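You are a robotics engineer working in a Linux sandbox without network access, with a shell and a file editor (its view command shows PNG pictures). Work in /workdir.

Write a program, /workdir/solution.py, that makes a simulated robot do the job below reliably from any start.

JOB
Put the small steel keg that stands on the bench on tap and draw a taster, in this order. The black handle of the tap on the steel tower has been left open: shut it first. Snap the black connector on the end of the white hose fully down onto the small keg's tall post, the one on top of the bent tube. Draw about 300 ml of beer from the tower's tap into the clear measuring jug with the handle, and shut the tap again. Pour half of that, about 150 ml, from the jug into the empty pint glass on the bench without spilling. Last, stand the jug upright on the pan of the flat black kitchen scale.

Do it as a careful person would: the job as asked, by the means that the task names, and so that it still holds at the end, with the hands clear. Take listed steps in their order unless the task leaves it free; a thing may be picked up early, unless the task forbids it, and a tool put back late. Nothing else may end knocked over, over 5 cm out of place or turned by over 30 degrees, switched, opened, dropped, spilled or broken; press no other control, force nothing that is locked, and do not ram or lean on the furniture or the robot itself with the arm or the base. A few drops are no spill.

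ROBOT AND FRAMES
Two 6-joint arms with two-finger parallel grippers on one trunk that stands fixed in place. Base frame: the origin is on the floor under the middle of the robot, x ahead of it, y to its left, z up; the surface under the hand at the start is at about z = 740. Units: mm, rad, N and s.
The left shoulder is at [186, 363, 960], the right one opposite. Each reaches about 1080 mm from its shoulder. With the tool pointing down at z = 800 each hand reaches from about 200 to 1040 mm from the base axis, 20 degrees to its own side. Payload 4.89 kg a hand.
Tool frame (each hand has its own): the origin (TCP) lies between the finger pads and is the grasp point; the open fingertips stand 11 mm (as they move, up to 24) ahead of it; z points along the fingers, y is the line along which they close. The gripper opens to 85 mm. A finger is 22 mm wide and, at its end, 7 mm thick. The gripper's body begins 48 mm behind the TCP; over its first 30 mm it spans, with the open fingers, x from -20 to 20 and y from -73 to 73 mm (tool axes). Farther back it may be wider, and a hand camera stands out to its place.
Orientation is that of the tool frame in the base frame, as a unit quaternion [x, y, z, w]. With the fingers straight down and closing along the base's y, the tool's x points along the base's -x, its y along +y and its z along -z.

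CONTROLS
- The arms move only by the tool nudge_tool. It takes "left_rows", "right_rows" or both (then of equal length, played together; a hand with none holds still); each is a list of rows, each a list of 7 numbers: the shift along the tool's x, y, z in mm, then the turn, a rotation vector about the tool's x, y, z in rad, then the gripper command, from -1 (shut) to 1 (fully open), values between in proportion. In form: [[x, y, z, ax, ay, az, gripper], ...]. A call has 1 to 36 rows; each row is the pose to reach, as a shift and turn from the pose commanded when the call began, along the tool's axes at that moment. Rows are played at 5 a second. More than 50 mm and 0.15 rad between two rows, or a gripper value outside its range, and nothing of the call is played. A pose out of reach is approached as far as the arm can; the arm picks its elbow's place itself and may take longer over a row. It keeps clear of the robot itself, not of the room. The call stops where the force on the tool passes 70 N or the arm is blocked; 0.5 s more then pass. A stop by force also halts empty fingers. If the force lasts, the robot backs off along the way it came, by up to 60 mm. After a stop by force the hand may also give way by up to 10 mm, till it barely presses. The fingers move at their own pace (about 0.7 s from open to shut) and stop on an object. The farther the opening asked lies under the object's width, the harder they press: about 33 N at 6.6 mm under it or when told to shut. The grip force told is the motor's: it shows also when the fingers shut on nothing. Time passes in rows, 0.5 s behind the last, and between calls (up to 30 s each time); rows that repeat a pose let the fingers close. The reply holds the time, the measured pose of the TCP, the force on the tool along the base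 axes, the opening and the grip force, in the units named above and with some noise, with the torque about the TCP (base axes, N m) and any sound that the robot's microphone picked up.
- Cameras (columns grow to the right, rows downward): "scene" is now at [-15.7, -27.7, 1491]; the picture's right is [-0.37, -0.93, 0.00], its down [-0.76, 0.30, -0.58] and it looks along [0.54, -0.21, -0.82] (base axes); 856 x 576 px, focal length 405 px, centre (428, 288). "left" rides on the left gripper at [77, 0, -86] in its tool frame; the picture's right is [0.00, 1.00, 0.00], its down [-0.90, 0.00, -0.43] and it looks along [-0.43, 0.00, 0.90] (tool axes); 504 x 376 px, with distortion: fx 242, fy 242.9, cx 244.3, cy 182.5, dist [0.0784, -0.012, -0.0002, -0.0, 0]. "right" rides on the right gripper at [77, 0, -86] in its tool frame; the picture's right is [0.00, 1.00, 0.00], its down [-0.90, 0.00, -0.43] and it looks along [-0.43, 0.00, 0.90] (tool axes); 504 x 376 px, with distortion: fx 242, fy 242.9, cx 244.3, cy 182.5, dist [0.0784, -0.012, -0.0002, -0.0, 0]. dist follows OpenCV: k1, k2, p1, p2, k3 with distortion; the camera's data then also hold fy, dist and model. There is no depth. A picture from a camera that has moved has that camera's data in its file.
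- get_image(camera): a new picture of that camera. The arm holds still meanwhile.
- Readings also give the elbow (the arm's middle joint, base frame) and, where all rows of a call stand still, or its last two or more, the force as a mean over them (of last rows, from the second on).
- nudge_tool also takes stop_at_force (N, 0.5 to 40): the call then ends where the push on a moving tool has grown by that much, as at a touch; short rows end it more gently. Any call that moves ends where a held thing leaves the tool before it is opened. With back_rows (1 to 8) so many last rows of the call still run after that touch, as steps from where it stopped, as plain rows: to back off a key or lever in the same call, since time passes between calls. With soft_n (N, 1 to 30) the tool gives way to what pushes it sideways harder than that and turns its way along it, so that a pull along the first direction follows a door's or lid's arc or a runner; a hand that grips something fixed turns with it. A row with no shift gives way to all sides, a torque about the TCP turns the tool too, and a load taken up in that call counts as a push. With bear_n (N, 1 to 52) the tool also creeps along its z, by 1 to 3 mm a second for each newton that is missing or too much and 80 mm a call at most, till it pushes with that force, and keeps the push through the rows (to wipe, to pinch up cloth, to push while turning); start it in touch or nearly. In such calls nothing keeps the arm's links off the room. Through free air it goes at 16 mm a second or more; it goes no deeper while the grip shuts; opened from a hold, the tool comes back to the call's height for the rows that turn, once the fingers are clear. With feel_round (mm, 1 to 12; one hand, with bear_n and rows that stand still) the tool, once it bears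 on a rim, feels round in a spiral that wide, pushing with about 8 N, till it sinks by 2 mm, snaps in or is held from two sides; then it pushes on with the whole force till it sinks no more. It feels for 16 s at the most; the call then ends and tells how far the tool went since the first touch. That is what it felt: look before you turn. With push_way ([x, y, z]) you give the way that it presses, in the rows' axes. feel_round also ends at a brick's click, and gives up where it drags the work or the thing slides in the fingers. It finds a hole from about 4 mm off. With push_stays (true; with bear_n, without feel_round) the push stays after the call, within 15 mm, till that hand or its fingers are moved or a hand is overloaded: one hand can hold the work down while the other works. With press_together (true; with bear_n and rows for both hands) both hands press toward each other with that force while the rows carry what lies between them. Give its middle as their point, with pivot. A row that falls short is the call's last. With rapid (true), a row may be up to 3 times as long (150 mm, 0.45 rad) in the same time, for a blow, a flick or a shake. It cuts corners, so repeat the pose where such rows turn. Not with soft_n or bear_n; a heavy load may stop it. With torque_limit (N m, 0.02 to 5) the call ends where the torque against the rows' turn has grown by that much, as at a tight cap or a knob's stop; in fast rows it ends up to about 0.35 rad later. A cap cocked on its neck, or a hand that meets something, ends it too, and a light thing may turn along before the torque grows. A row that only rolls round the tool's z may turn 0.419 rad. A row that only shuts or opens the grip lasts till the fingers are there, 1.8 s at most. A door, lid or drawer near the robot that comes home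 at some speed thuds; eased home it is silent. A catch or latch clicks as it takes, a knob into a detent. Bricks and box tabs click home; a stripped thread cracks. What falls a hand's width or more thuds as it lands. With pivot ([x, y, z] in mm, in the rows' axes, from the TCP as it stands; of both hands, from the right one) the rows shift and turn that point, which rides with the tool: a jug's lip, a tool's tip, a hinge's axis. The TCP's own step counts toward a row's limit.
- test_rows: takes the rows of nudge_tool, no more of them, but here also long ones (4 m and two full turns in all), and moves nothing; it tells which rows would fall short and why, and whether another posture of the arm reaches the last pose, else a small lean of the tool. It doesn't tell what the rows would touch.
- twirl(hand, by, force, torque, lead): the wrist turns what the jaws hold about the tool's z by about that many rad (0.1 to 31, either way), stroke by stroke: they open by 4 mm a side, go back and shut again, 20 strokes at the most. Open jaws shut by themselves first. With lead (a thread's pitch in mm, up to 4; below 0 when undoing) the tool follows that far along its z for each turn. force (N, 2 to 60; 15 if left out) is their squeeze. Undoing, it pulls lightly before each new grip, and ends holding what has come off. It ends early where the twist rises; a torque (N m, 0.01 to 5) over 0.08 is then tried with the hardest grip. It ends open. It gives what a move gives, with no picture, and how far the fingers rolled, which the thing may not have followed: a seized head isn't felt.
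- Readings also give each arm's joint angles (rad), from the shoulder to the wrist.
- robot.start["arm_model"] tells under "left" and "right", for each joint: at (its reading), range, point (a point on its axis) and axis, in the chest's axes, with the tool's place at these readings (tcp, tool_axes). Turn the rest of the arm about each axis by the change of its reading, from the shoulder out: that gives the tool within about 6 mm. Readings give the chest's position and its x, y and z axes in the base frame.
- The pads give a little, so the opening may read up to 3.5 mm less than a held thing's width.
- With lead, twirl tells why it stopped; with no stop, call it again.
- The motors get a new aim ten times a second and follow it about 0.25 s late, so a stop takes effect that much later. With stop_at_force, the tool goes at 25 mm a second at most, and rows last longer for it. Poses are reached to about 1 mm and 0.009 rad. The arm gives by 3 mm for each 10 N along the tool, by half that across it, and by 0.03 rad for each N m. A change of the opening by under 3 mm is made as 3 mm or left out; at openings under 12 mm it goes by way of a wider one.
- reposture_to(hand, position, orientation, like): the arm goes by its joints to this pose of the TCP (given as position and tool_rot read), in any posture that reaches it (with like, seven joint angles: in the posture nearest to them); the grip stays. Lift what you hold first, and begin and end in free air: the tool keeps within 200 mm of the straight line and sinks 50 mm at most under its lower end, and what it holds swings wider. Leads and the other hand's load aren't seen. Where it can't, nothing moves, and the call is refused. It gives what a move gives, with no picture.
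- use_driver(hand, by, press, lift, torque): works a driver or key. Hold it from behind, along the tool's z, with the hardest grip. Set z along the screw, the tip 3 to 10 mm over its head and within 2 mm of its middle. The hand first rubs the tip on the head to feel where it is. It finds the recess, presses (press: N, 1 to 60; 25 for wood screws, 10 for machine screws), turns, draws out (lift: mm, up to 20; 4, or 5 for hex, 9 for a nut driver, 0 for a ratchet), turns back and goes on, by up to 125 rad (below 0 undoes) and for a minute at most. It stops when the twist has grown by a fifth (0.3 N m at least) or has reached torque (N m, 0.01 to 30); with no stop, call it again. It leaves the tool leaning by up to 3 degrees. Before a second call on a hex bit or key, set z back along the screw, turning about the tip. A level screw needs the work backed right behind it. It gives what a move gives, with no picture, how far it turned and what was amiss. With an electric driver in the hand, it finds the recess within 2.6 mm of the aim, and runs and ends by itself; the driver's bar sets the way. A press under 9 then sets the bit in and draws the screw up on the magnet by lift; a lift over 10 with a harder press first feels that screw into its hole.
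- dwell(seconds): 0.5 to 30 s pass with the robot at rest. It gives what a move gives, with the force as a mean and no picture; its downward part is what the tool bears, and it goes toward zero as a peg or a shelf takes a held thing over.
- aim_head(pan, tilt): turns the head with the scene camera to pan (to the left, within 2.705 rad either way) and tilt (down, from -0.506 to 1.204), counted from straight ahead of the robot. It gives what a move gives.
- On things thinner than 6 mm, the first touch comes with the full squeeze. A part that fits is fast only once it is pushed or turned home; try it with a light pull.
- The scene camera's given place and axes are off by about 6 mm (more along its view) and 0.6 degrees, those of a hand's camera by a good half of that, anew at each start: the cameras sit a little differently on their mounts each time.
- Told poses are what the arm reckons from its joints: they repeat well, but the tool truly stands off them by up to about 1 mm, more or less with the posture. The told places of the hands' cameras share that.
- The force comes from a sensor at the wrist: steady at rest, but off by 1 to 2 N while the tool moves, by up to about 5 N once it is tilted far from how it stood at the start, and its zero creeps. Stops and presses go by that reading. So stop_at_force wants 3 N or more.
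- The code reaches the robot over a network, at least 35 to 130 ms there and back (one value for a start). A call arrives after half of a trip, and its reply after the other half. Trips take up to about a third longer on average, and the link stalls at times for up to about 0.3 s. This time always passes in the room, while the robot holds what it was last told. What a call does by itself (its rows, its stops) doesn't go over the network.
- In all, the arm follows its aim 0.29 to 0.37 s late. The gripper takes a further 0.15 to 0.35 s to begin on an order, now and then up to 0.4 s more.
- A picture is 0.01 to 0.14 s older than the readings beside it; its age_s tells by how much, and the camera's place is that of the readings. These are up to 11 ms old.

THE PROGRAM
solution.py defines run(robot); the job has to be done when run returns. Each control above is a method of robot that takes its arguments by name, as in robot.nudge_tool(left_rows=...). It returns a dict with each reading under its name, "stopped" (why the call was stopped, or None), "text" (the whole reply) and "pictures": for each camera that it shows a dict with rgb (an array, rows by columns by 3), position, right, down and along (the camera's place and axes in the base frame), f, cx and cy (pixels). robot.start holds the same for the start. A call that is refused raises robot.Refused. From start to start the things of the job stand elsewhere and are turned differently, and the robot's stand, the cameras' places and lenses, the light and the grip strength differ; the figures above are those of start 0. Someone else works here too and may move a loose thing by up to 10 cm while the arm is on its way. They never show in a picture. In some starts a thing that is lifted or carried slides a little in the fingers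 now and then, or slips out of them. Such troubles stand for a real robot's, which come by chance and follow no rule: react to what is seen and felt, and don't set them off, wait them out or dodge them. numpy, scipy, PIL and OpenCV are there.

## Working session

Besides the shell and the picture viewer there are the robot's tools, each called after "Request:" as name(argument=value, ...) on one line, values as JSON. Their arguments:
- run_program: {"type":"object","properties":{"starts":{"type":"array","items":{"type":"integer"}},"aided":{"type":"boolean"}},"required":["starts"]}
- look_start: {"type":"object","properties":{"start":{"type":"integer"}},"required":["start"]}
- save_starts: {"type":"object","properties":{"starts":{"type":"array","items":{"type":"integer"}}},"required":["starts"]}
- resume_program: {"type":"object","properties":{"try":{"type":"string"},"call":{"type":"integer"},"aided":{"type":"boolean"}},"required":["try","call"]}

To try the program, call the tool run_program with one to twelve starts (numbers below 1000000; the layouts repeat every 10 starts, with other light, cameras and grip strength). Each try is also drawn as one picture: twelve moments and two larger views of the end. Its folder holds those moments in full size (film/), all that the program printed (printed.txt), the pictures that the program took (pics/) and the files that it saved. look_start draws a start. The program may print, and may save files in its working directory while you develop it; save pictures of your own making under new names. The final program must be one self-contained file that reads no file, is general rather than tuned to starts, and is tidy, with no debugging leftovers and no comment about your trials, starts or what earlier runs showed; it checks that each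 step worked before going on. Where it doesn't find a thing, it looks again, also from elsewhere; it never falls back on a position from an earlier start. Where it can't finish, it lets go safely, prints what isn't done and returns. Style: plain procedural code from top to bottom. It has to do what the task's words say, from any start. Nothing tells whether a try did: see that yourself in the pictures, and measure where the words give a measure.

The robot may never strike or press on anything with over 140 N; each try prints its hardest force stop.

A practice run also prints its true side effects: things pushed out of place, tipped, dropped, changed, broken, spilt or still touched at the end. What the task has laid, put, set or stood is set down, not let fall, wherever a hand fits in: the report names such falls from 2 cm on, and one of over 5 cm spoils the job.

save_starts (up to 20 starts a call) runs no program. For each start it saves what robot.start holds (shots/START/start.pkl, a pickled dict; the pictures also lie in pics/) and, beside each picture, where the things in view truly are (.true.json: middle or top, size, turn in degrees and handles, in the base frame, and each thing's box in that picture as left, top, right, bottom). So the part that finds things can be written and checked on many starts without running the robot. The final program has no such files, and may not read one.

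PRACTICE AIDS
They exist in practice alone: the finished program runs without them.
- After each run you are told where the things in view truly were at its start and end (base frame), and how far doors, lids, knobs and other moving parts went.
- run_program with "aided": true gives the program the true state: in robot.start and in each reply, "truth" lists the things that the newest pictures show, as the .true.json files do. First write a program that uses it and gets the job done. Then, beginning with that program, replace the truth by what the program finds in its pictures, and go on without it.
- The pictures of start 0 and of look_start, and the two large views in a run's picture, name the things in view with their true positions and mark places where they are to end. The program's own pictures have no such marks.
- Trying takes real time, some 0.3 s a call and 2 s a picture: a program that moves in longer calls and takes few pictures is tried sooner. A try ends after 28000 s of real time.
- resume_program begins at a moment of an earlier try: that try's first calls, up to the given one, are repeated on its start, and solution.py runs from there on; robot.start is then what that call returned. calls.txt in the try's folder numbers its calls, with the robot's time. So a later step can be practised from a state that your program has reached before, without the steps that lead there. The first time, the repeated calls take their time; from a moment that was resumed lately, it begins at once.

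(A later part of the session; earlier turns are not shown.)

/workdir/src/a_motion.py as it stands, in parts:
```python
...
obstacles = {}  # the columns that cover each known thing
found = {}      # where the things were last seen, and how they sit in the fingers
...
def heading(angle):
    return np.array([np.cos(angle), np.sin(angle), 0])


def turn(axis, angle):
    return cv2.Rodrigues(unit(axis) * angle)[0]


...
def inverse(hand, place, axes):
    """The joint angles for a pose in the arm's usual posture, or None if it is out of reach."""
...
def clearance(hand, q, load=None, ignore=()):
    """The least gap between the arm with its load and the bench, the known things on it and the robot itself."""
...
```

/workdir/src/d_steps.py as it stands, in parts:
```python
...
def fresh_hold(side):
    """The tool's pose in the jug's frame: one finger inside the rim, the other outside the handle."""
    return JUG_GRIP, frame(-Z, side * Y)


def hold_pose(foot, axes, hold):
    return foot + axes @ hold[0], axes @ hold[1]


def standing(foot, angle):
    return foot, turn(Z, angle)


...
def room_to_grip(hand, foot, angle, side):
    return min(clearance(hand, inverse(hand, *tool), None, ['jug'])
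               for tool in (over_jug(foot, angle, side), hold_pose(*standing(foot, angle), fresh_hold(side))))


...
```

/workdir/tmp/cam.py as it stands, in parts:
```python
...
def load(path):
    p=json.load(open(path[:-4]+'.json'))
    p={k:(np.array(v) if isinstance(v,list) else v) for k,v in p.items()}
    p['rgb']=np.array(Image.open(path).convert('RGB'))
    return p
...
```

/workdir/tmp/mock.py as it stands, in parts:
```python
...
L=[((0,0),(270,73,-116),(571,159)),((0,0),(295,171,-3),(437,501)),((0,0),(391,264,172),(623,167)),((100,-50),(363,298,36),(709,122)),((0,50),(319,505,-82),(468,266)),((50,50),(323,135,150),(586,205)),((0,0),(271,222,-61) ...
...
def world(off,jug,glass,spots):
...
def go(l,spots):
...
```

```bash
cd /workdir/tmp; cat > t_rand.py <<'EOF'
import mock
from mock import *
import traceback
S=pickle.load(open('spots.pkl','rb'))
U=np.vstack([S[k]-[*L[k][0],0] for k in range(10)]); U=np.unique(np.round(U/20)*20,axis=0); U[:,2]=740; U=U[U[:,0]<680]
U=U[np.linalg.norm(U[:,:2]-[508,-45],axis=1)>160]
rng=np.random.default_rng(int(sys.argv[1]))
def jih(robot,hand):
    g,a=found['hold']
    if rng.random()<0.04: g=g+[0,0,rng.uniform(3,10)]
    f=fresh_hold(found['side']); sag=turn(Y,-rng.uniform(0.02,0.07)); return g,sag.T@f[1]
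mock.jug_in_hand=jih
mock.grams_borne=lambda robot,hand:500*(hand in loads)
n=0
while n<int(sys.argv[2]):
    off=np.array([rng.choice([0,0,50,100]),rng.choice([-50,0,0,50])])
    g=np.array([rng.uniform(420,660),rng.uniform(150,510)]); j=np.array([rng.uniform(260,420),rng.uniform(60,510)])
    if np.linalg.norm(g-j)<175 or np.linalg.norm(j-[508,-45])<250 or np.linalg.norm(g-[508,-45])<200 or np.linalg.norm(g-[545,505])<90: continue
    n+=1; sp=U[np.linalg.norm(U[:,:2]-g,axis=1)>50]+[*off,0]
    try: go((tuple(map(int,off)),(*map(int,j+off),int(rng.uniform(-180,180))),tuple(map(int,g+off))),sp)
    except Exception: print('CRASH',off,j,g); traceback.print_exc()
EOF
(timeout 560 python3 t_rand.py 1 18 > r1.txt 2>&1 &  timeout 560 python3 t_rand.py 2 18 > r2.txt 2>&1; wait); cat r1.txt r2.txt | sed -E 's/\[[ 0-9-]+\]@[0-9]+,s-?1,q[-0-9.]+//g' | cut -c1-200
```

```text
((0, 0), (411, 200, -27), (648, 201)) >None >1 >None >1 >None >1 >None >1 >None >1 >None >1 >None >1 >None >1 FAIL the jug does not stand under the tap minroom 29 high 0/96 187s
((0, 50), (362, 472, 166), (487, 277)) >36 >32 pour140/L0/25/c0 >1 >1 pour140/L0/25/c0 >1 >25 >33 minroom 16 high 110/323 11s
((100, -50), (422, 114, 122), (696, 167)) >41 >22 pour109/L0/24/c0 >5 >5 pour109/L0/24/c0 >5 >28 >39 minroom 2 high 110/339 18s
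((0, -50), (285, 183, -172), (523, 346)) >32 >37 pour200/L0/24/c0 >6 >1 pour200/L0/25/c0 >1 >23 >41 minroom 16 high 110/335 10s
((100, 50), (387, 328, -44), (643, 309)) >47 >32 pour180/L0/25/c0 >1 >1 pour180/L0/25/c0 >1 >20 >37 minroom 7 high 110/333 14s
((0, 0), (406, 445, -100), (553, 302)) >45 >31 pour170/L0/25/c0 >1 >1 pour170/L0/25/c0 >1 >1 pour170/L0/25/c0 >1 >24 >37 minroom 18 high 130/372 13s
((50, -50), (411, 170, -102), (667, 208)) >37 >40 pour109/L0/24/c0 >5 >5 pour109/L0/24/c0 >5 >30 >40 minroom 18 high 110/356 10s
((100, 50), (400, 159, -22), (754, 332)) FAIL there is no way to the jug minroom 99 high 0/1 0s
((0, 0), (337, 221, 15), (592, 197)) >45 >27 pour149/L0/24/c0 >2 >1 pour149/L0/24/c0 >2 >21 >38 minroom 10 high 110/330 14s
((0, 50), (261, 257, 155), (637, 208)) FAIL there is no way to the jug minroom 99 high 0/1 0s
((100, -50), (433, 128, 167), (750, 389)) >30 >21 pour230/L0/25/c0 >1 >1 >1 pour230/L0/25/c0 >1 >27 >37 minroom 18 high 110/313 8s
((50, -50), (442, 430, 165), (704, 395)) >39 >22 pour230/L0/25/c0 >1 >1 pour230/L0/25/c0 >1 >27 >40 minroom 17 high 110/325 11s
((0, 0), (382, 189, -9), (480, 350)) >37 >1 >19 >44 pour130/L0/24/c0 >4 >1 pour130/L0/25/c0 >2 >30 >36 minroom 17 high 110/361 10s
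((0, -50), (319, 347, -132), (556, 295)) >37 >36 pour160/L0/25/c0 >2 >1 pour160/L0/25/c0 >2 >26 >39 minroom 18 high 110/337 10s
((0, 0), (415, 444, -125), (598, 341)) >39 >67 >1 pour80/L0/25/c0 >1 >1 pour80/L0/25/c0 >1 >41 >38 minroom 17 high 110/394 14s
((50, -50), (320, 340, 166), (555, 177)) >39 >30 pour140/L0/25/c0 >1 >1 pour140/L0/25/c0 >1 >18 >43 minroom 16 high 110/327 12s
((100, -50), (512, 405, -51), (704, 252)) >47 >68 pour90/L0/25/c0 >1 >1 pour90/L0/25/c0 >1 >34 >38 minroom 18 high 110/383 12s
((100, 0), (487, 469, -153), (550, 151)) >32 >41 pour170/L0/25/c0 >1 >1 pour170/L0/25/c0 >1 >1 pour170/L0/25/c0 >1 >10 >40 minroom 17 high 130/358 13s
((100, 0), (403, 355, 22), (565, 169)) >45 >35 pour160/L0/25/c0 >1 >1 pour160/L0/25/c0 >1 >13 >39 minroom 17 high 110/329 13s
((0, -50), (273, 124, 43), (654, 321)) >38 >34 >1 >19 pour109/L0/21/c6 >12 >10 pour109/L0/21/c6 >12 >36 >39 minroom 17 high 110/386 11s
((100, 50), (429, 214, -156), (578, 415)) >30 >35 pour170/L0/25/c0 >1 >1 pour170/L0/25/c0 >1 >27 >35 minroom 18 high 110/324 10s
((0, 50), (314, 275, -92), (640, 493)) >36 >23 pour250/L0/24/c0 >3 >5 pour250/L0/24/c0 >5 >30 >34 minroom 18 high 110/330 9s
((50, 0), (317, 355, 137), (648, 158)) FAIL there is no way to the jug minroom 99 high 0/1 0s
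((50, 0), (353, 273, -101), (619, 242)) >58 >30 pour210/L0/24/c0 >5 >5 pour180/L0/24/c0 >5 >21 >35 minroom 5 high 110/352 19s
((0, 0), (284, 155, 26), (638, 190)) >None >1 >None >1 >None >1 >None >1 >None >1 >None >1 >None >1 >None >1 FAIL the jug does not stand under the tap minroom 44 high 0/96 183s
((100, 50), (393, 225, 95), (642, 220)) >39 >28 pour140/L0/25/c0 >1 >1 pour140/L0/25/c0 >1 >21 >35 minroom 16 high 110/320 13s
((0, 50), (314, 402, -94), (568, 262)) >50 >29 pour149/L0/25/c0 >1 >1 pour149/L0/25/c0 >1 >53 >35 minroom 14 high 110/364 13s
((50, 0), (324, 165, 13), (554, 258)) >53 >38 pour170/L0/24/c0 >5 >5 pour200/L0/24/c0 >6 >16 >35 minroom 16 high 110/351 15s
((50, 0), (384, 415, -73), (556, 314)) >49 >39 pour200/L0/24/c0 >6 >1 pour200/L0/25/c0 >1 >19 >35 minroom 18 high 110/344 10s
((0, -50), (288, 164, -37), (459, 237)) >47 >41 pour200/L0/24/c0 >7 >5 pour230/L0/24/c0 >5 >1 pour230/L0/25/c0 >1 >15 >38 minroom 17 high 158/418 12s
((50, -50), (317, 423, 20), (482, 363)) >75 >5 >36 >1 >19 >45 pour170/L0/24/c0 >8 >10 pour230/L0/24/c0 >10 >16 >41 minroom 6 high 110/410 13s
((100, -50), (408, 147, 147), (650, 142)) >37 >27 pour140/L0/25/c0 >1 >1 pour140/L0/25/c0 >1 >18 >42 minroom 16 high 110/321 12s
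((50, -50), (419, 397, -132), (693, 190)) >45 >39 pour119/L0/24/c0 >4 >1 pour119/L0/25/c0 >1 >29 >5 >27 >40 minroom 16 high 110/372 13s
((50, 0), (313, 217, -78), (679, 368)) >40 >39 pour90/L0/20/c9 >14 >14 pour90/L0/20/c9 >14 >14 pour90/L0/20/c9 >14 >14 pour90/L0/20/c9 >14 >46 >36 minroom 18 high 165/540 16s
((50, 0), (357, 256, 98), (666, 233)) >60 >71 >2 >14 pour119/L0/24/c0 >4 >5 pour119/L0/24/c0 >5 >29 >37 minroom 6 high 110/420 22s
((0, 0), (277, 289, -158), (558, 278)) >38 >28 pour180/L0/25/c0 >1 >1 pour180/L0/25/c0 >1 >23 >38 minroom 14 high 110/324 10s
```

```bash
cd /workdir/tmp; cat > t_reach.py <<'EOF'
from mock import *
S=pickle.load(open('spots.pkl','rb'))
world(*L[1],S[1]); obstacles.pop('glass')
A=np.radians(np.arange(0,360,15))
print('      y:'+''.join('%26d'%y for y in (70,170,270,370,470)))
for x in (265,290,320,350,400):
    row=''
    for y in (70,170,270,370,470):
        s=''
        for a in A:
            foot=np.array([x,y,740.])-15.5*heading(a)
            r=max(room_to_grip('left',foot,a,side) for side in (1,-1))
            r2=max(clearance('left',inverse('left',*hold_pose(*standing(foot,a),fresh_hold(side))),None,['jug']) for side in (1,-1))
            s+='.' if r>10 else 'o' if r>0 else 'g' if r2>0 else 'X' if r2>-np.inf else '#'
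        row+='  '+s
    print('x %3d   '%x,row)
EOF
python3 t_reach.py
```

```text
      y:                        70                       170                       270                       370                       470
x 265      o....................ggg  ........................  .......Xggggo...........  .......ggXXXXXXg........  .......gXXXXXXXXXo......
x 290      g...................gXXX  ........................  ..........oo............  ........oXggXXg.........  ........gXXXXXXgo.......
x 320      Xo.................gXXXX  ....................oo..  ........................  .........o.ogo..........  .........gggggg.........
x 350      XX................XXXXXX  ...................gggg.  ........................  ........................  ...........o............
x 400      XXXXo.........oXXXXXXXXX  .................oXXXXg.  ........................  ........................  ........................
```

```bash
cd /workdir && ls && ls src tmp runs | head -150 && wc -l src/*.py solution.py
```

```text
pics
runs
shots
solution.py
src
src_026
src_035
start0
tmp
runs:
002_start1
003_start1
004_start1
005_start1
006_start1
007_start1
008_start1
009_start1
010_start1
011_start1
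012_start1
013_start1
014_start1
015_start1
016_start1
017_start1
018_start1
019_start0
019_start1
019_start5
019_start8
020_start3
020_start5
021_start10
021_start21
021_start32
021_start44
021_start56
021_start67
021_start78
021_start89
022_start100
022_start101
022_start102
022_start103
022_start104
022_start105
022_start106
022_start107
022_start108
022_start109
023_start110
023_start113
024_start110
024_start111
024_start112
024_start113
024_start114
024_start115
025_start116
025_start117
025_start118
025_start119
025_start121
025_start123
026_start118
026_start126
026_start127
026_start130
026_start131
026_start133
026_start44
026_start89
027_start131
028_start131
029_start131
030_start131
031_start133
032_start133
033_start133
034_start131
034_start133
034_start140
034_start142
034_start44
034_start89
035_start131
035_start133
035_start140
035_start146
035_start148
035_start152
036_start148
037_start154
037_start155
037_start157
037_start159

src:
a_motion.py
b.sh
b_look.py
b_match.py
b_models.py
c_find.py
c_stub.py
d_steps.py
e10.py
e11.py
e12.py
e9.py
e_run.py
final.py
mk.sh
mock.py
old
t1.py
t2.py
t3.py
t4.py
x_dbg.py
x_jug.py

tmp:
P131.pkl
P133.pkl
a.txt
b.txt
cal.py
cal2.py
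cam.py
com.py
dat.py
disp.py
e1.py
e2.py
e3.py
e4.py
e5.py
e6.py
e7.py
e8.py
ed.py
exp1.py
exp2.py
f1.py
f2.py
final.py
fix.pkl
kin.py
last.sh
m0.png
m1.png
m2.png
m3.png
m4.png
m_left.npy
m_right.npy
mk.sh
   284 src/a_motion.py
    24 src/b_look.py
   174 src/b_match.py
   127 src/b_models.py
   429 src/c_find.py
    72 src/c_stub.py
   584 src/d_steps.py
    11 src/e10.py
    28 src/e11.py
    22 src/e12.py
    27 src/e9.py
    38 src/e_run.py
    19 src/final.py
    62 src/mock.py
    20 src/t1.py
    13 src/t2.py
    12 src/t3.py
    18 src/t4.py
    20 src/x_dbg.py
    36 src/x_jug.py
  1656 solution.py
  3676 total
```

```bash
cd /workdir && cat src/a_motion.py
```

```text
"""Puts the small keg on tap, draws 300 ml, pours half of it into the pint glass and stands the jug on the scale.

The things are found by fitting their outlines to the pictures of the hands' cameras. The left hand works the tap and
pours; the right hand plugs in the connector and puts the jug on the scale. Units are mm, rad, N and s, in the base
frame. A pose is a place with a matrix of axes; obstacles are upright columns (x, y, radius, bottom, top).
"""
import heapq
import itertools

import cv2
import numpy as np
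from scipy.spatial.transform import Rotation

X, Y, Z = np.eye(3)
BENCH = 740.0

# The arms
SIDE = {'left': -1, 'right': 1}
ARM_BASE = {'left': np.array([60.0, 420, 960]), 'right': np.array([60.0, -420, 960])}
UPPER_ARM, FOREARM, WRIST_OFFSET, WRIST_LINK, TOOL_LENGTH = 425.0, 392.0, 134.0, 100.0, 242.0
JOINT_LOW = np.array([-2.9, -1.6, 0.25, -1.1, 0.2, -3.0])
JOINT_HIGH = np.array([2.9, 1.9, 2.82, 4.7, 2.9, 3.0])
HAND_BALLS = np.array([[0, 0, -110, 45], [0, 35, -60, 40], [0, -35, -60, 40], [0, 38, -15, 22], [0, -38, -15, 22],
                       [0, 25, 8, 18], [0, -25, 8, 18], [80, 0, -92, 26], [60, 0, -120, 22]], float)
NECK, STAND = (-60, 0, 110, 0, 1580), (-20000, 0, 20175, 0, 800)
CAMERA_AT = np.array([77.0, 0, -86])
CLEAR_VIEW, FINGER_ROW = 0.16, 212
VIEW_DATA = ('rgb', 'position', 'right', 'down', 'along', 'f', 'fy', 'cx', 'cy', 'dist')
LOOKOUTS = ((330, 430, 1330, 0), (330, 160, 1360, 0), (480, 160, 1360, 0.35), (480, 430, 1360, 0.35))
BETWEEN_ARMS = np.array([260, 40, BENCH])

# The things: heights above the bench or their own foot, and sizes
TAP_HEIGHT, TAP_GRIP, SPOUT_AHEAD, TRAY_HEIGHT = 283.0, 78.0, 40.0, 18.0
TAP_OPEN, TAP_SHUT = 0.56, -0.045
KEG_RADIUS, KEG_HEIGHT, POST_HEIGHT = 113.0, 297.0, 470.0
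PLUG_RADIUS, COLLAR, PLUG_DEPTH = 12.7, 10.0, 20.0
PLUG_BALLS = np.array([[15.0, 0, 12, 25], [-5, 0, 12, 16]])
JUG_HEIGHT, JUG_RIM, JUG_RADIUS, JUG_LIP, JUG_GRAMS = 145.0, 143.5, 58.5, 71.0, 160.0
JUG_GRIP, JUG_SAG = np.array([79.0, 0, 113]), 0.035
JUG_HOVER, JUG_SLIDE = 20.0, 9.0
JUG_BALLS = np.array([[*(radius * np.array([np.cos(a), np.sin(a)])), z, 22] for a in np.arange(6) * np.pi / 3
                      for z, radius in ((15, 30), (70, 34), (125, 38))]
                     + [[-58, 0, 135, 14], [95, 0, 35, 16], [95, 0, 80, 16]])
GLASS_HEIGHT, GLASS_RADIUS = 149.0, 39.7
PAN_HEIGHT, PAN_AHEAD = 18.0, 19.0

# The beer: ml to draw, the tap's ml a second, the seconds that opening and shutting add, the tilt that leaves half
TASTER, FLOW, TAP_LAG, HALF_TILT = 300.0, 46.7, 2.05, 68.8

readings = {}   # the robot's latest readings
aims = {}       # each hand's commanded pose
grips = {}      # each hand's gripper command
loads = {}      # balls, in the tool's frame, that cover what a hand holds
mounts = {}     # where each hand's camera sits in the tool's frame
obstacles = {}  # the columns that cover each known thing
found = {}      # where the things were last seen, and how they sit in the fingers


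# ---------------------------------------------------------------- geometry

def unit(v):
    return np.asarray(v, float) / np.linalg.norm(v)


def heading(angle):
    return np.array([np.cos(angle), np.sin(angle), 0])


def turn(axis, angle):
    return cv2.Rodrigues(unit(axis) * angle)[0]


def frame(z, x):
    """Axes with the given z, and with x as near to the given one as it can be."""
    z = unit(z)
    x = unit(x - z * (z @ x))
    return np.column_stack([x, np.cross(z, x), z])


def turn_between(first, second):
    return Rotation.from_matrix(first.T @ second).as_rotvec()


# ---------------------------------------------------------------- kinematics and clearance

def forward(hand, q):
    """The tool's place and axes at these joint angles, and the corners of the arm from the shoulder out."""
    out, across = heading(SIDE[hand] * q[0]), SIDE[hand] * heading(SIDE[hand] * q[0] + np.pi / 2)
    pitch = q[1] + q[2] - q[3]
    link = np.cos(pitch) * out - np.sin(pitch) * Z
    z = np.cos(q[4]) * across - np.sin(q[4]) * (np.sin(pitch) * out + np.cos(pitch) * Z)
    elbow = ARM_BASE[hand] + UPPER_ARM * (np.sin(q[1]) * out + np.cos(q[1]) * Z)
    wrist = elbow + FOREARM * (np.sin(q[1] + q[2]) * out + np.cos(q[1] + q[2]) * Z)
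    centre = wrist + WRIST_OFFSET * across + WRIST_LINK * link
    corners = [ARM_BASE[hand] + WRIST_OFFSET * across, elbow + WRIST_OFFSET * across, elbow, wrist,
               wrist + WRIST_OFFSET * across, centre]
    return centre + TOOL_LENGTH * z, frame(z, turn(z, SIDE[hand] * q[5]) @ -link), corners


def inverse(hand, place, axes):
    """The joint angles for a pose in the arm's usual posture, or None if it is out of reach."""
    side, z = SIDE[hand], axes[:, 2]
    centre = place - TOOL_LENGTH * z - ARM_BASE[hand]
    if np.hypot(*centre[:2]) <= WRIST_OFFSET:
        return None
    yaw = np.arctan2(centre[1], centre[0]) - side * np.arcsin(WRIST_OFFSET / np.hypot(*centre[:2]))
    out, across = heading(yaw), side * heading(yaw + np.pi / 2)
    pitch = np.arctan2(-z @ out, -z[2])
    link = np.cos(pitch) * out - np.sin(pitch) * Z
    wrist = centre - WRIST_LINK * link
    fold = ((wrist @ out) ** 2 + wrist[2] ** 2 - UPPER_ARM ** 2 - FOREARM ** 2) / (2 * UPPER_ARM * FOREARM)
    if abs(fold) > 1:
        return None
    elbow = np.arccos(fold)
    shoulder = np.arctan2(wrist @ out, wrist[2]) - np.arctan2(FOREARM * np.sin(elbow), UPPER_ARM + FOREARM * fold)
    q = np.array([side * yaw, shoulder, elbow, (shoulder + elbow - pitch + 1.3) % (2 * np.pi) - 1.3,
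                  np.arccos(np.clip(across @ z, -1, 1)),
                  side * np.arctan2(np.cross(axes[:, 0], link) @ z, -link @ axes[:, 0])])
    return q if np.all((q > JOINT_LOW) & (q < JOINT_HIGH)) else None


def joints(hand):
    return np.delete(np.array(readings[hand + '_joint angles'], float), 2)


def rod(start, end, radius, count):
    return np.column_stack([np.linspace(start, end, count), np.full(count, radius)])


def arm_balls(hand, q, load):
    """Balls (x, y, z, radius) that cover the upper arm, the forearm, and the wrist with the hand and its load."""
    place, axes, (shoulder, outer_elbow, elbow, wrist, knee, centre) = forward(hand, q)
    carried = HAND_BALLS if load is None else np.vstack([HAND_BALLS, load])
    far = np.vstack([rod(wrist, knee, 48, 3), rod(1.2 * knee - 0.2 * centre, centre, 46, 3),
                     rod(centre - 20 * axes[:, 2], centre + 90 * axes[:, 2], 46, 3),
                     np.column_stack([place + carried[:, :3] @ axes.T, carried[:, 3]])])
    return rod(shoulder, outer_elbow, 62, 8), rod(elbow, wrist, 48, 8), far


def gap_between(first, second):
    apart = np.linalg.norm(first[:, None, :3] - second[None, :, :3], axis=2)
    return (apart - first[:, None, 3] - second[None, :, 3]).min()


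def clearance(hand, q, load=None, ignore=()):
    """The least gap between the arm with its load and the bench, the known things on it and the robot itself."""
    if q is None:
        return -np.inf
    upper, fore, far = arm_balls(hand, q, load)
    other = 'left' if hand == 'right' else 'right'
    balls = np.vstack([fore, far])
    columns = [(*ARM_BASE[hand][:2], 75, 0, 1030), (*ARM_BASE[other][:2], 230, 0, 1060), NECK, STAND]
    columns = np.array(columns + [c for name in obstacles if name not in ignore for c in obstacles[name]])
    aside = np.linalg.norm(balls[:, None, :2] - columns[:, :2], axis=2) - columns[:, 2]
    above = np.maximum(balls[:, 2:3] - columns[:, 4], columns[:, 3] - balls[:, 2:3])
    outside = np.where((aside > 0) & (above > 0), np.hypot(aside, above), np.maximum(aside, above))
    over_bench = np.inf if 'bench' in ignore else (balls[:, 2] - balls[:, 3]).min() - BENCH
    return min((outside - balls[:, 3:]).min(), over_bench, gap_between(far, upper), gap_between(far[9:], fore[:-1]),
               gap_between(balls, np.vstack(arm_balls(other, joints(other), None))) - 30)


# ---------------------------------------------------------------- motion

def note(reply):
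    readings.update(reply)
    return reply


def pose(hand):
    return np.array(readings[hand + '_position'], float), Rotation.from_quat(readings[hand + '_tool_rot']).as_matrix()


def force(hand):
    return np.array(readings[hand + '_contact_force'], float)


def play(robot, hand, poses, **options):
    """Runs the tool through the poses, a row each where they are near enough. False if it was stopped on the way."""
    poses = [between for start, end in zip([aims[hand]] + poses, poses) for between in line(start, end, 48)]
    while poses:
        place, axes = aims[hand]
        rows = [[*(axes.T @ (p - place)), *turn_between(axes, r), grips[hand]] for p, r in poses[:36]]
        rows = rows[:next((k for k, row in enumerate(rows) if np.linalg.norm(row[3:6]) > 2.2), len(rows))]
        reply = note(robot.nudge_tool(**{hand + '_rows': np.array(rows).tolist()}, **options))
        cut_short = bool(reply['stopped']) or 'out of reach' in reply['text']
        aims[hand] = pose(hand) if cut_short or 'bear_n' in options else poses[len(rows) - 1]
        if cut_short:
            return False
        poses = poses[len(rows):]
    return True


def line(start, end, step):
    """Poses from start to end on a straight line, at most step mm apart."""
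    swing = turn_between(start[1], end[1])
    count = int(max(np.linalg.norm(end[0] - start[0]) / step, np.linalg.norm(swing) / min(0.13, step / 200))) + 1
    return [(start[0] + (end[0] - start[0]) * k / count, start[1] @ cv2.Rodrigues(swing * k / count)[0])
            for k in range(1, count + 1)]


def glide(robot, hand, place, axes=None, step=25, **options):
    end = (place, aims[hand][1] if axes is None else axes)
    return play(robot, hand, line(aims[hand], end, step) + [end], **options)


def set_grip(robot, hand, width):
    grips[hand] = width / 42.5 - 1
    play(robot, hand, [aims[hand]] * 4)


def joint_path(hand, corners, step):
    path = []
    for start, end in zip(corners, corners[1:]):
        places, axes = zip(*[forward(hand, q)[:2] for q in np.linspace(start, end, 9)])
        count = int(8 * max(np.linalg.norm(np.diff(places, axis=0), axis=1).max() / step,
                            max(np.linalg.norm(turn_between(a, b)) for a, b in zip(axes, axes[1:])) / 0.11)) + 1
        path += list(np.linspace(start, end, count + 1)[1:])
    return path


def plan_route(hand, start, goal, step):
    """The shortest path in joint angles, direct or by a detour, that keeps clear of all that is known, or None."""
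    def shifted(share, shift):
        place, axes, _ = forward(hand, start + (goal - start) * share)
        return inverse(hand, place + shift, axes)

    def length(via):
        places = [forward(hand, q)[0] for q in (start, *via, goal)]
        return np.linalg.norm(np.diff(places, axis=0), axis=1).sum() if via else 0

    def spare(q):
        gap, place = clearance(hand, q, loads.get(hand)), forward(hand, q)[0]
        if gap < min(8, *(room - 4 for _, room in ends)):
            return -np.inf
        return gap - min(35, *(room - 3 + 0.25 * np.linalg.norm(place - end) for end, room in ends))

    ends = [(forward(hand, q)[0], clearance(hand, q, loads.get(hand))) for q in (start, goal)]
    shifts = [np.array([ahead, aside, up]) for up in (0, 80, 160, 260, 380) for ahead, aside in
              ((0, 0), (90, 0), (-90, 0), (-170, 0), (-280, 0), (0, 130), (0, -130), (-130, 150), (-130, -150))]
    shares = [[0.5], [0], [1], [0.25], [0.75], [0, 1], [0.25, 0.75]]
    detours = [[]] + [[shifted(share, shift) for share in some] for shift in shifts[1:] for some in shares]
    best, most = None, -np.inf
    for via in sorted((via for via in detours if all(q is not None for q in via)), key=length):
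        path = joint_path(hand, [start, *via, goal], step)
        if all(spare(q) > most for q in path[2::3] + path[::3] + path[1::3]):
            best, most = path, min(map(spare, path))
            if most >= 0:
                break
    return best


def route_to(hand, place, axes, step):
    """Poses that take the tool through free air to this pose, or None if there is no clear way."""
    start, goal = inverse(hand, *aims[hand]), inverse(hand, place, axes)
    if clearance(hand, goal, loads.get(hand)) < -5:
        return None
    path = plan_route(hand, joints(hand) if start is None else start, goal, step)
    if path is None:
        return None
    return [forward(hand, q)[:2] for q in path]


def travel(robot, hand, place, axes, step=42):
    poses = route_to(hand, place, axes, step)
    return poses is not None and play(robot, hand, poses + poses[-1:])


def trim(robot, hand):
    """Takes up what is left between the pose aimed at and the pose reached."""
    wanted, reached = aims[hand], pose(hand)
    aims[hand] = reached
    if np.linalg.norm(wanted[0] - reached[0]) < 15:
        glide(robot, hand, *wanted)


def park(robot, hand):
    return travel(robot, hand, np.array([330.0, -430 * SIDE[hand], 1330]), frame(-Z, -X))


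def require(condition, trouble):
    if not condition:
        raise RuntimeError(trouble)
```

```bash
cd /workdir && cat src/d_steps.py | head -420
```

```text
# ---------------------------------------------------------------- the tap

def tap_pose(angle):
    pivot, axes = found['tap']
    lever = axes @ turn(-Y, angle)
    return pivot + TAP_GRIP * lever[:, 2], lever @ frame([np.cos(1.0), 0, -np.sin(1.0)], -Z)


def tap_swing(start, end):
    return [tap_pose(angle) for angle in np.linspace(start, end, 7)[1:]]


def reach_for_tap(robot, angle):
    place, axes = tap_pose(angle)
    grips['left'] = 0.3
    require(travel(robot, 'left', place - 75 * axes[:, 2], axes), 'there is no way to the tap')
    trim(robot, 'left')


def grip_tap(robot, angle):
    """Grips the handle, and corrects the tap's place by the sideways force. If it misses, the hand draws back."""
    place, axes = tap_pose(angle)
    if glide(robot, 'left', place, stop_at_force=12):
        free = force('left')
        set_grip(robot, 'left', 0)
        if 12 < readings['left_width'] < 28:
            shift = np.clip((force('left') - free) @ axes[:, 1] / 6.7, -5, 5) * axes[:, 1]
            log('tap shift', shift, readings['left_width'])
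            found['tap'] = found['tap'][0] + shift, found['tap'][1]
            return True
    show('left', 'TAP MISSED')
    let_go(robot, 'left')
    return False


def let_go(robot, hand):
    """Opens the fingers and draws the hand straight back."""
    set_grip(robot, hand, 55)
    place, axes = aims[hand]
    glide(robot, hand, place - 75 * axes[:, 2])


def shut_tap(robot, angle):
    """Pushes the handle back until its stop is felt, unless it is seen to be fully shut."""
    felt = False
    for _ in range(6):
        if angle < (0.06 if felt else 0.025):
            obstacles.pop('open handle', None)
            return
        reach_for_tap(robot, angle)
        if grip_tap(robot, angle):
            play(robot, 'left', tap_swing(angle, min(angle, 0.04)))
            felt = not glide(robot, 'left', *tap_pose(-0.15), step=1.5, stop_at_force=7)
            show('left', 'shut')
            let_go(robot, 'left')
            angle = tap_angle(robot)
        else:
            angle = find_tap(robot)
    raise RuntimeError('the tap does not shut')


def run_tap(robot, millilitres):
    """With the handle in the fingers: opens the tap, and shuts it when so much has run."""
    wide, rows = TAP_OPEN - 0.03, round((millilitres / FLOW - TAP_LAG) * 5)
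    opened = play(robot, 'left', tap_swing(0, wide))
    play(robot, 'left', [aims['left']] * rows + tap_swing(wide, TAP_SHUT) if opened else [tap_pose(TAP_SHUT)])
    let_go(robot, 'left')
    shut_tap(robot, tap_angle(robot))
    return opened


# ---------------------------------------------------------------- the connector

def plug_pose(height, aside=(0, 0)):
    """The tool's pose that holds the connector's mouth this far above the post's tip."""
    (tip, axis), axes = found['post'], insert_axes()
    return tip + (height + COLLAR) * axis + axes[:, 1:] @ aside - axes @ found['grip'][:3], axes


def plug_grip_pose():
    figures = found['plug']
    return figures[:3] + 3 * heading(figures[3]) + 14 * Z, frame(-Z, heading(figures[3]))


def take_plug(robot):
    """Picks the connector off the bench by its collar, with the camera toward its top. False if that failed."""
    find_plug(robot)
    grips['right'] = 0.1
    place, axes = plug_grip_pose()
    require(travel(robot, 'right', place + 55 * Z, axes), 'there is no way to the connector')
    trim(robot, 'right')
    if not plug_is_there(robot):
        return False
    place, axes = plug_grip_pose()
    glide(robot, 'right', place + 25 * Z, axes)
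    if glide(robot, 'right', place + 2 * Z, step=8, stop_at_force=10):
        glide(robot, 'right', place - 10 * Z, step=1, stop_at_force=4)
    show('right', 'touch')
    if pose('right')[0][2] > place[2] + 6:
        return False
    glide(robot, 'right', pose('right')[0] + 3 * Z, axes)
    set_grip(robot, 'right', 0)
    collar = axes.T @ (found['plug'][:3] - pose('right')[0])
    found['grip'] = np.array([collar[0], 0, collar[2], 0, 0, np.pi - found['plug'][5]])
    log('grip', found['grip'])
    loads['right'] = PLUG_BALLS
    return glide(robot, 'right', aims['right'][0] + 35 * Z) and plug_is_held(robot)


def plug_is_held(robot):
    """Looks how the connector sits in the fingers now. False if it has gone or has slid too far to be pushed on."""
    figures = plug_in_hand(robot)
    if figures is None:
        return False
    found['grip'] = figures
    return figures[0] > -12 and figures[2] < 19


def low_beside_keg():
    """The tool's pose with the connector upright, low over the place where it lay."""
    away = unit((found['plug'][:3] - found['keg']) * [1, 1, 0])
    return found['keg'] + max(240, (found['plug'][:3] - found['keg']) @ away) * away + 170 * Z, insert_axes()


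def bring_plug(robot):
    """Stands the connector up while it is still low over the bench, then lifts it over the post."""
    return (travel(robot, 'right', *low_beside_keg()) and plug_is_held(robot)
            and travel(robot, 'right', *plug_pose(45)) and plug_is_held(robot))


def seat_plug(robot):
    """Feels for the post with the connector's mouth and pushes it home. True once the snap is heard."""
    axis = found['post'][1]

    def depth():
        return (plug_pose(0)[0] - pose('right')[0]) @ axis

    if not post_is_there(robot):
        return False
    for aside in ((0, 0), (0, 0), (0, 3.5), (0, -3.5), (3, 0), (-3, 0)):
        glide(robot, 'right', *plug_pose(25, aside))
        glide(robot, 'right', *plug_pose(4, aside), step=8)
        trim(robot, 'right')
        way = (aims['right'][1].T @ -axis).tolist()
        play(robot, 'right', [aims['right']] * 10, bear_n=10, feel_round=3, push_way=way)
        show('right', 'feel')
        log('depth', depth())
        for push in (24, 30):
            if 'snap' not in readings['text'] and depth() > 4 and readings['right_width'] > 17:
                play(robot, 'right', [aims['right']] * 20, bear_n=push, push_way=way)
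                show('right', 'push')
                log('depth', depth())
        if 'snap' in readings['text']:
            return True
        glide(robot, 'right', aims['right'][0] + (depth() + 35) * axis, step=8)
        if not plug_is_held(robot):
            return False
    return False


def put_plug_back(robot):
    """Lays the connector, if it is still in the fingers, where it was taken from, and frees the hand."""
    if 'right' in loads and readings['right_width'] > 17:
        place, axes = plug_grip_pose()
        if aims['right'][0][2] > place[2] + 100:
            travel(robot, 'right', *low_beside_keg())
        if travel(robot, 'right', place + 45 * Z, axes):
            glide(robot, 'right', place - 5 * Z, step=4, stop_at_force=5)
    loads.pop('right', None)
    let_go(robot, 'right')


def connect_keg(robot):
    for _ in range(5):
        if 'post' not in found:
            find_post(robot)
            require(park(robot, 'right'), 'the right arm cannot get out of the way')
        if take_plug(robot) and bring_plug(robot):
            if seat_plug(robot):
                break
            put_plug_back(robot)
            found.pop('post')
        else:
            put_plug_back(robot)
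        show('right', 'AGAIN')
    else:
        raise RuntimeError('the connector does not go onto the post')
    (tip, axis), across = found['post'], aims['right'][1][:, 1]
    loads.pop('right')
    let_go(robot, 'right')
    hose = tip + 80 * across * np.cos(found['grip'][5])
    obstacles['post'][1:] = [(*(tip + 20 * axis)[:2], 25, 0, tip[2] + 45), (*hose[:2], 55, 0, tip[2] + 30)]
    depth = plug_depth(robot)
    log('seated depth', depth)
    require(depth is not None and depth > PLUG_DEPTH - 5, 'the connector does not sit on the post')
    park(robot, 'right')


# ---------------------------------------------------------------- handling the jug

def fresh_hold(side):
    """The tool's pose in the jug's frame: one finger inside the rim, the other outside the handle."""
    return JUG_GRIP, frame(-Z, side * Y)


def hold_pose(foot, axes, hold):
    return foot + axes @ hold[0], axes @ hold[1]


def standing(foot, angle):
    return foot, turn(Z, angle)


def jug_load(hold):
    return np.column_stack([(JUG_BALLS[:, :3] - hold[0]) @ hold[1], JUG_BALLS[:, 3]])


def jug_pose(hand, tool=None):
    """The held jug's foot and axes, as the tool is now or at the given pose."""
    place, axes = tool or aims[hand]
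    axes = axes @ found['hold'][1].T
    return place - axes @ found['hold'][0], axes


def jug_place(hand):
    foot, axes = jug_pose(hand)
    return foot, np.arctan2(axes[1, 0], axes[0, 0])


def hovering(foot, angle):
    """The jug's pose at or over this place, clear of the bench, the drip tray and the scale."""
    (pivot, axes), scale = found['tap'], found['scale']
    slabs = (pivot - 55 * axes[:, 0], axes, (68, 84)), (scale[:3], turn(Z, scale[3]), (110, 84))
    gap = min(np.linalg.norm(np.maximum(np.abs((foot - middle) @ sides)[:2] - half, 0))
              for middle, sides, half in slabs)
    height = BENCH + np.interp(gap, [60, 90], [TRAY_HEIGHT + 16, JUG_HOVER])
    return standing(np.array([*foot[:2], max(height, foot[2])]), angle)


def room_for(hand, jug_poses, hold, ignore=()):
    """The least gap while the hand holds the jug at these poses in turn."""
    path = [inverse(hand, *hold_pose(foot, axes, hold)) for foot, axes in jug_poses]
    if any(q is None for q in path) or (len(path) > 1 and np.abs(np.diff(path, axis=0)).max() > 0.5):
        return -np.inf
    return min(clearance(hand, q, jug_load(hold), ('jug', 'bench', *ignore)) for q in path)


def clutter(foot):
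    """How far, up to 60 mm, a jug at this place reaches beyond the bench that was seen to be bare."""
    return np.clip(np.linalg.norm(found['spots'][:, :2] - foot[:2], axis=1).min() - 15, 0, 60)


def low_way(hand, foot, angle):
    """Poses that take the held jug to this place just clear of the bench, round what stands on it; or None."""
    (here, now), hold = jug_place(hand), found['hold']
    stride, steps = np.array([25, 25, np.pi / 12]), list(itertools.product((-1, 0, 1), repeat=3))
    goal, start = np.array([*foot[:2], angle]), np.array([*here[:2], now])
    first = np.round((start - goal) / stride).astype(int)
    least = min(2, *(room_for(hand, [hovering(*end)], hold) - 6 for end in ((here, now), (foot, angle))))
    frontier, seen = [(0, 0, (first[0], first[1], first[2] % 24), [], joints(hand))], set()
    while frontier and least > -20:
        _, cost, cell, way, before = heapq.heappop(frontier)
        if cell in seen:
            continue
        x, y, way_round = goal + stride * cell if way else start
        place, axes = hovering(np.array([x, y, BENCH]), way_round)
        q = inverse(hand, *hold_pose(place, axes, hold))
        if q is not None and np.abs(q - before).max() > 0.7:
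            continue
        seen.add(cell)
        room = clearance(hand, q, loads[hand], ['bench'])
        if room < least:
            continue
        way = way + [(x, y, way_round)]
        if cell == (0, 0, 0):
            return eased([*way, goal])
        cost += np.interp(room, [-20, 10, 35], [950, 50, 0]) + clutter(place)
        for step in steps:
            to = (cell[0] + step[0], cell[1] + step[1], (cell[2] + step[2]) % 24)
            if to not in seen:
                spent = cost + np.linalg.norm(np.multiply(step, [25, 25, 15]))
                left = np.linalg.norm([25 * to[0], 25 * to[1], 15 * min(to[2], 24 - to[2])])
                heapq.heappush(frontier, (spent + 1.5 * left, spent, to, way, q.tolist()))
    return None


def eased(way):
    """Hovering poses, a short row apart, along these places (x, y, heading) with the corners taken off."""
    way = np.array(way)
    way[:, 2] = np.unwrap(way[:, 2])
    way[1:-1] = (way[:-2] + 2 * way[1:-1] + way[2:]) / 4
    along = np.cumsum([0, *np.linalg.norm(np.diff(way, axis=0) * [1, 1, 150], axis=1)])
    rows = np.linspace(0, along[-1], int(along[-1] / 16) + 2)[1:]
    xs, ys, angles = [np.interp(rows, along, values) for values in way.T]
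    return [hovering(np.array([x, y, BENCH]), angle) for x, y, angle in zip(xs, ys, angles)]


def air_way(hand, foot, axes):
    """Poses that take the held jug through free air to this pose, or None."""
    route = route_to(hand, *hold_pose(foot, axes, found['hold']), 30)
    return route and [jug_pose(hand, tool) for tool in route]


def over_jug(foot, angle, side):
    return hold_pose(*standing(foot + 80 * Z + 25 * heading(angle), angle), fresh_hold(side))


def room_to_grip(hand, foot, angle, side):
    return min(clearance(hand, inverse(hand, *tool), None, ['jug'])
               for tool in (over_jug(foot, angle, side), hold_pose(*standing(foot, angle), fresh_hold(side))))


def wrist_roll(hand, foot, angle, hold):
    """How far the wrist is rolled from the middle of its range while it holds the jug at this place."""
    q = inverse(hand, *hold_pose(*standing(foot, angle), hold))
    return np.pi if q is None else abs(q[5])


def grams_borne(robot, hand):
    return -note(robot.dwell(seconds=1.0))[hand + '_mean force'][2] / 0.00981


def reach_for_jug(robot, hand, onward):
    """Takes the open hand over the jug, turned the way that leaves most room here and is best for what comes next."""
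    def merit(side):
        hold = fresh_hold(side)
        return min(2 * room[side], onward(hold)) - 2 * wrist_roll(hand, foot, angle, hold)

    foot, angle = found['jug']
    room = {side: room_to_grip(hand, foot, angle, side) for side in (1, -1)}
    log('here', room)
    for side in sorted(room, key=merit, reverse=True):
        if room[side] > 0 and travel(robot, hand, *over_jug(foot, angle, side)):
            found['side'] = side
            trim(robot, hand)
            return
    raise RuntimeError('there is no way to the jug')


def take_jug(robot, hand, onward=lambda hold: 40):
    """Finds the jug, grips it, lifts it a little and weighs it. False if it is not held well."""
    grips[hand] = 0.75
    find_jug(robot, hand)
    reach_for_jug(robot, hand, onward)
    if not jug_is_there(robot, hand):
        return False
    found['hold'] = fresh_hold(found['side'])
    place, axes = hold_pose(*standing(*found['jug']), found['hold'])
    glide(robot, hand, place + 60 * Z, axes)
    empty = grams_borne(robot, hand)
    if glide(robot, hand, place, step=15, stop_at_force=8):
        set_grip(robot, hand, 0)
    if not 42 < readings[hand + '_width'] < 56:
        show(hand, 'MISSED')
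        set_grip(robot, hand, 75)
        glide(robot, hand, place + 80 * Z)
        return False
    obstacles.pop('jug')
    loads[hand] = jug_load(found['hold'])
    if not carry(robot, hand, line(jug_pose(hand), hovering(*found['jug']), 8)):
        return False
    found['contents'] = grams_borne(robot, hand) - empty - JUG_GRAMS
    log('contents', found['contents'])
    return True


def carry(robot, hand, jug_poses):
    """Moves the jug in short legs with a look at it after each. False once it has slid too far or has gone."""
    if jug_poses is None:
        return False
    highest = max(JUG_GRIP[2] + JUG_SLIDE, found['hold'][0][2] + 4)
    for leg in np.array_split(np.arange(len(jug_poses)), -(-len(jug_poses) // 7)):
        went = play(robot, hand, [hold_pose(*jug_poses[k], found['hold']) for k in leg])
        hold = jug_in_hand(robot, hand)
        show(hand, 'CARRYSTOP', not went)
        if hold is None:
            return False
        found['hold'], loads[hand] = hold, jug_load(hold)
        if not went or hold[0][2] > highest:
            return False
    return True


def convey(robot, hand, foot, angle):
    """Takes the jug to just over this place. It keeps low, so that a slip does no harm, wherever there is a way."""
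    if jug_place(hand)[0][2] > BENCH + 60:
        below = free_spot(hand, *jug_place(hand), hand)
        if not carry(robot, hand, air_way(hand, *standing(below[0] + 35 * Z, below[1]))):
            return False
    way = low_way(hand, foot, angle) if foot[2] < BENCH + 60 else None
    log('convey', foot, np.degrees(angle), way and len(way))
    return carry(robot, hand, way or air_way(hand, *hovering(foot, angle)))


def release_jug(robot, hand, foot, angle):
    set_grip(robot, hand, 72)
    loads.pop(hand)
    glide(robot, hand, aims[hand][0] + 60 * Z)
    mark_jug(foot, angle)


def lower_jug(robot, hand, foot, angle):
    """Sets the jug down from just above this place, by touch, and takes the hand off it. False if nothing bears it."""
    place, axes = hold_pose(*standing(foot, angle), found['hold'])
    if glide(robot, hand, place + 8 * Z, axes, step=5, stop_at_force=7):
        if glide(robot, hand, place - 20 * Z, step=2, stop_at_force=7) and readings[hand + '_width'] > 35:
            show(hand, 'NO TOUCH')
            glide(robot, hand, place + 30 * Z)
            return False
    show(hand, 'set')
    release_jug(robot, hand, foot, angle)
    return True


def free_spot(hand, near, angle, taker):
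    """The nearest bare place, and heading, where the hand can stand the jug and the taker can grip it."""
    spots = found['spots']
    for foot in spots[np.argsort(np.linalg.norm((spots - near)[:, :2], axis=1))]:
        for swung in angle + np.array([0, 0.5, -0.5, 1, -1, 1.6, -1.6, 2.3, -2.3]):
            if (room_for(hand, [hovering(foot, swung)], found['hold']) > 18
```

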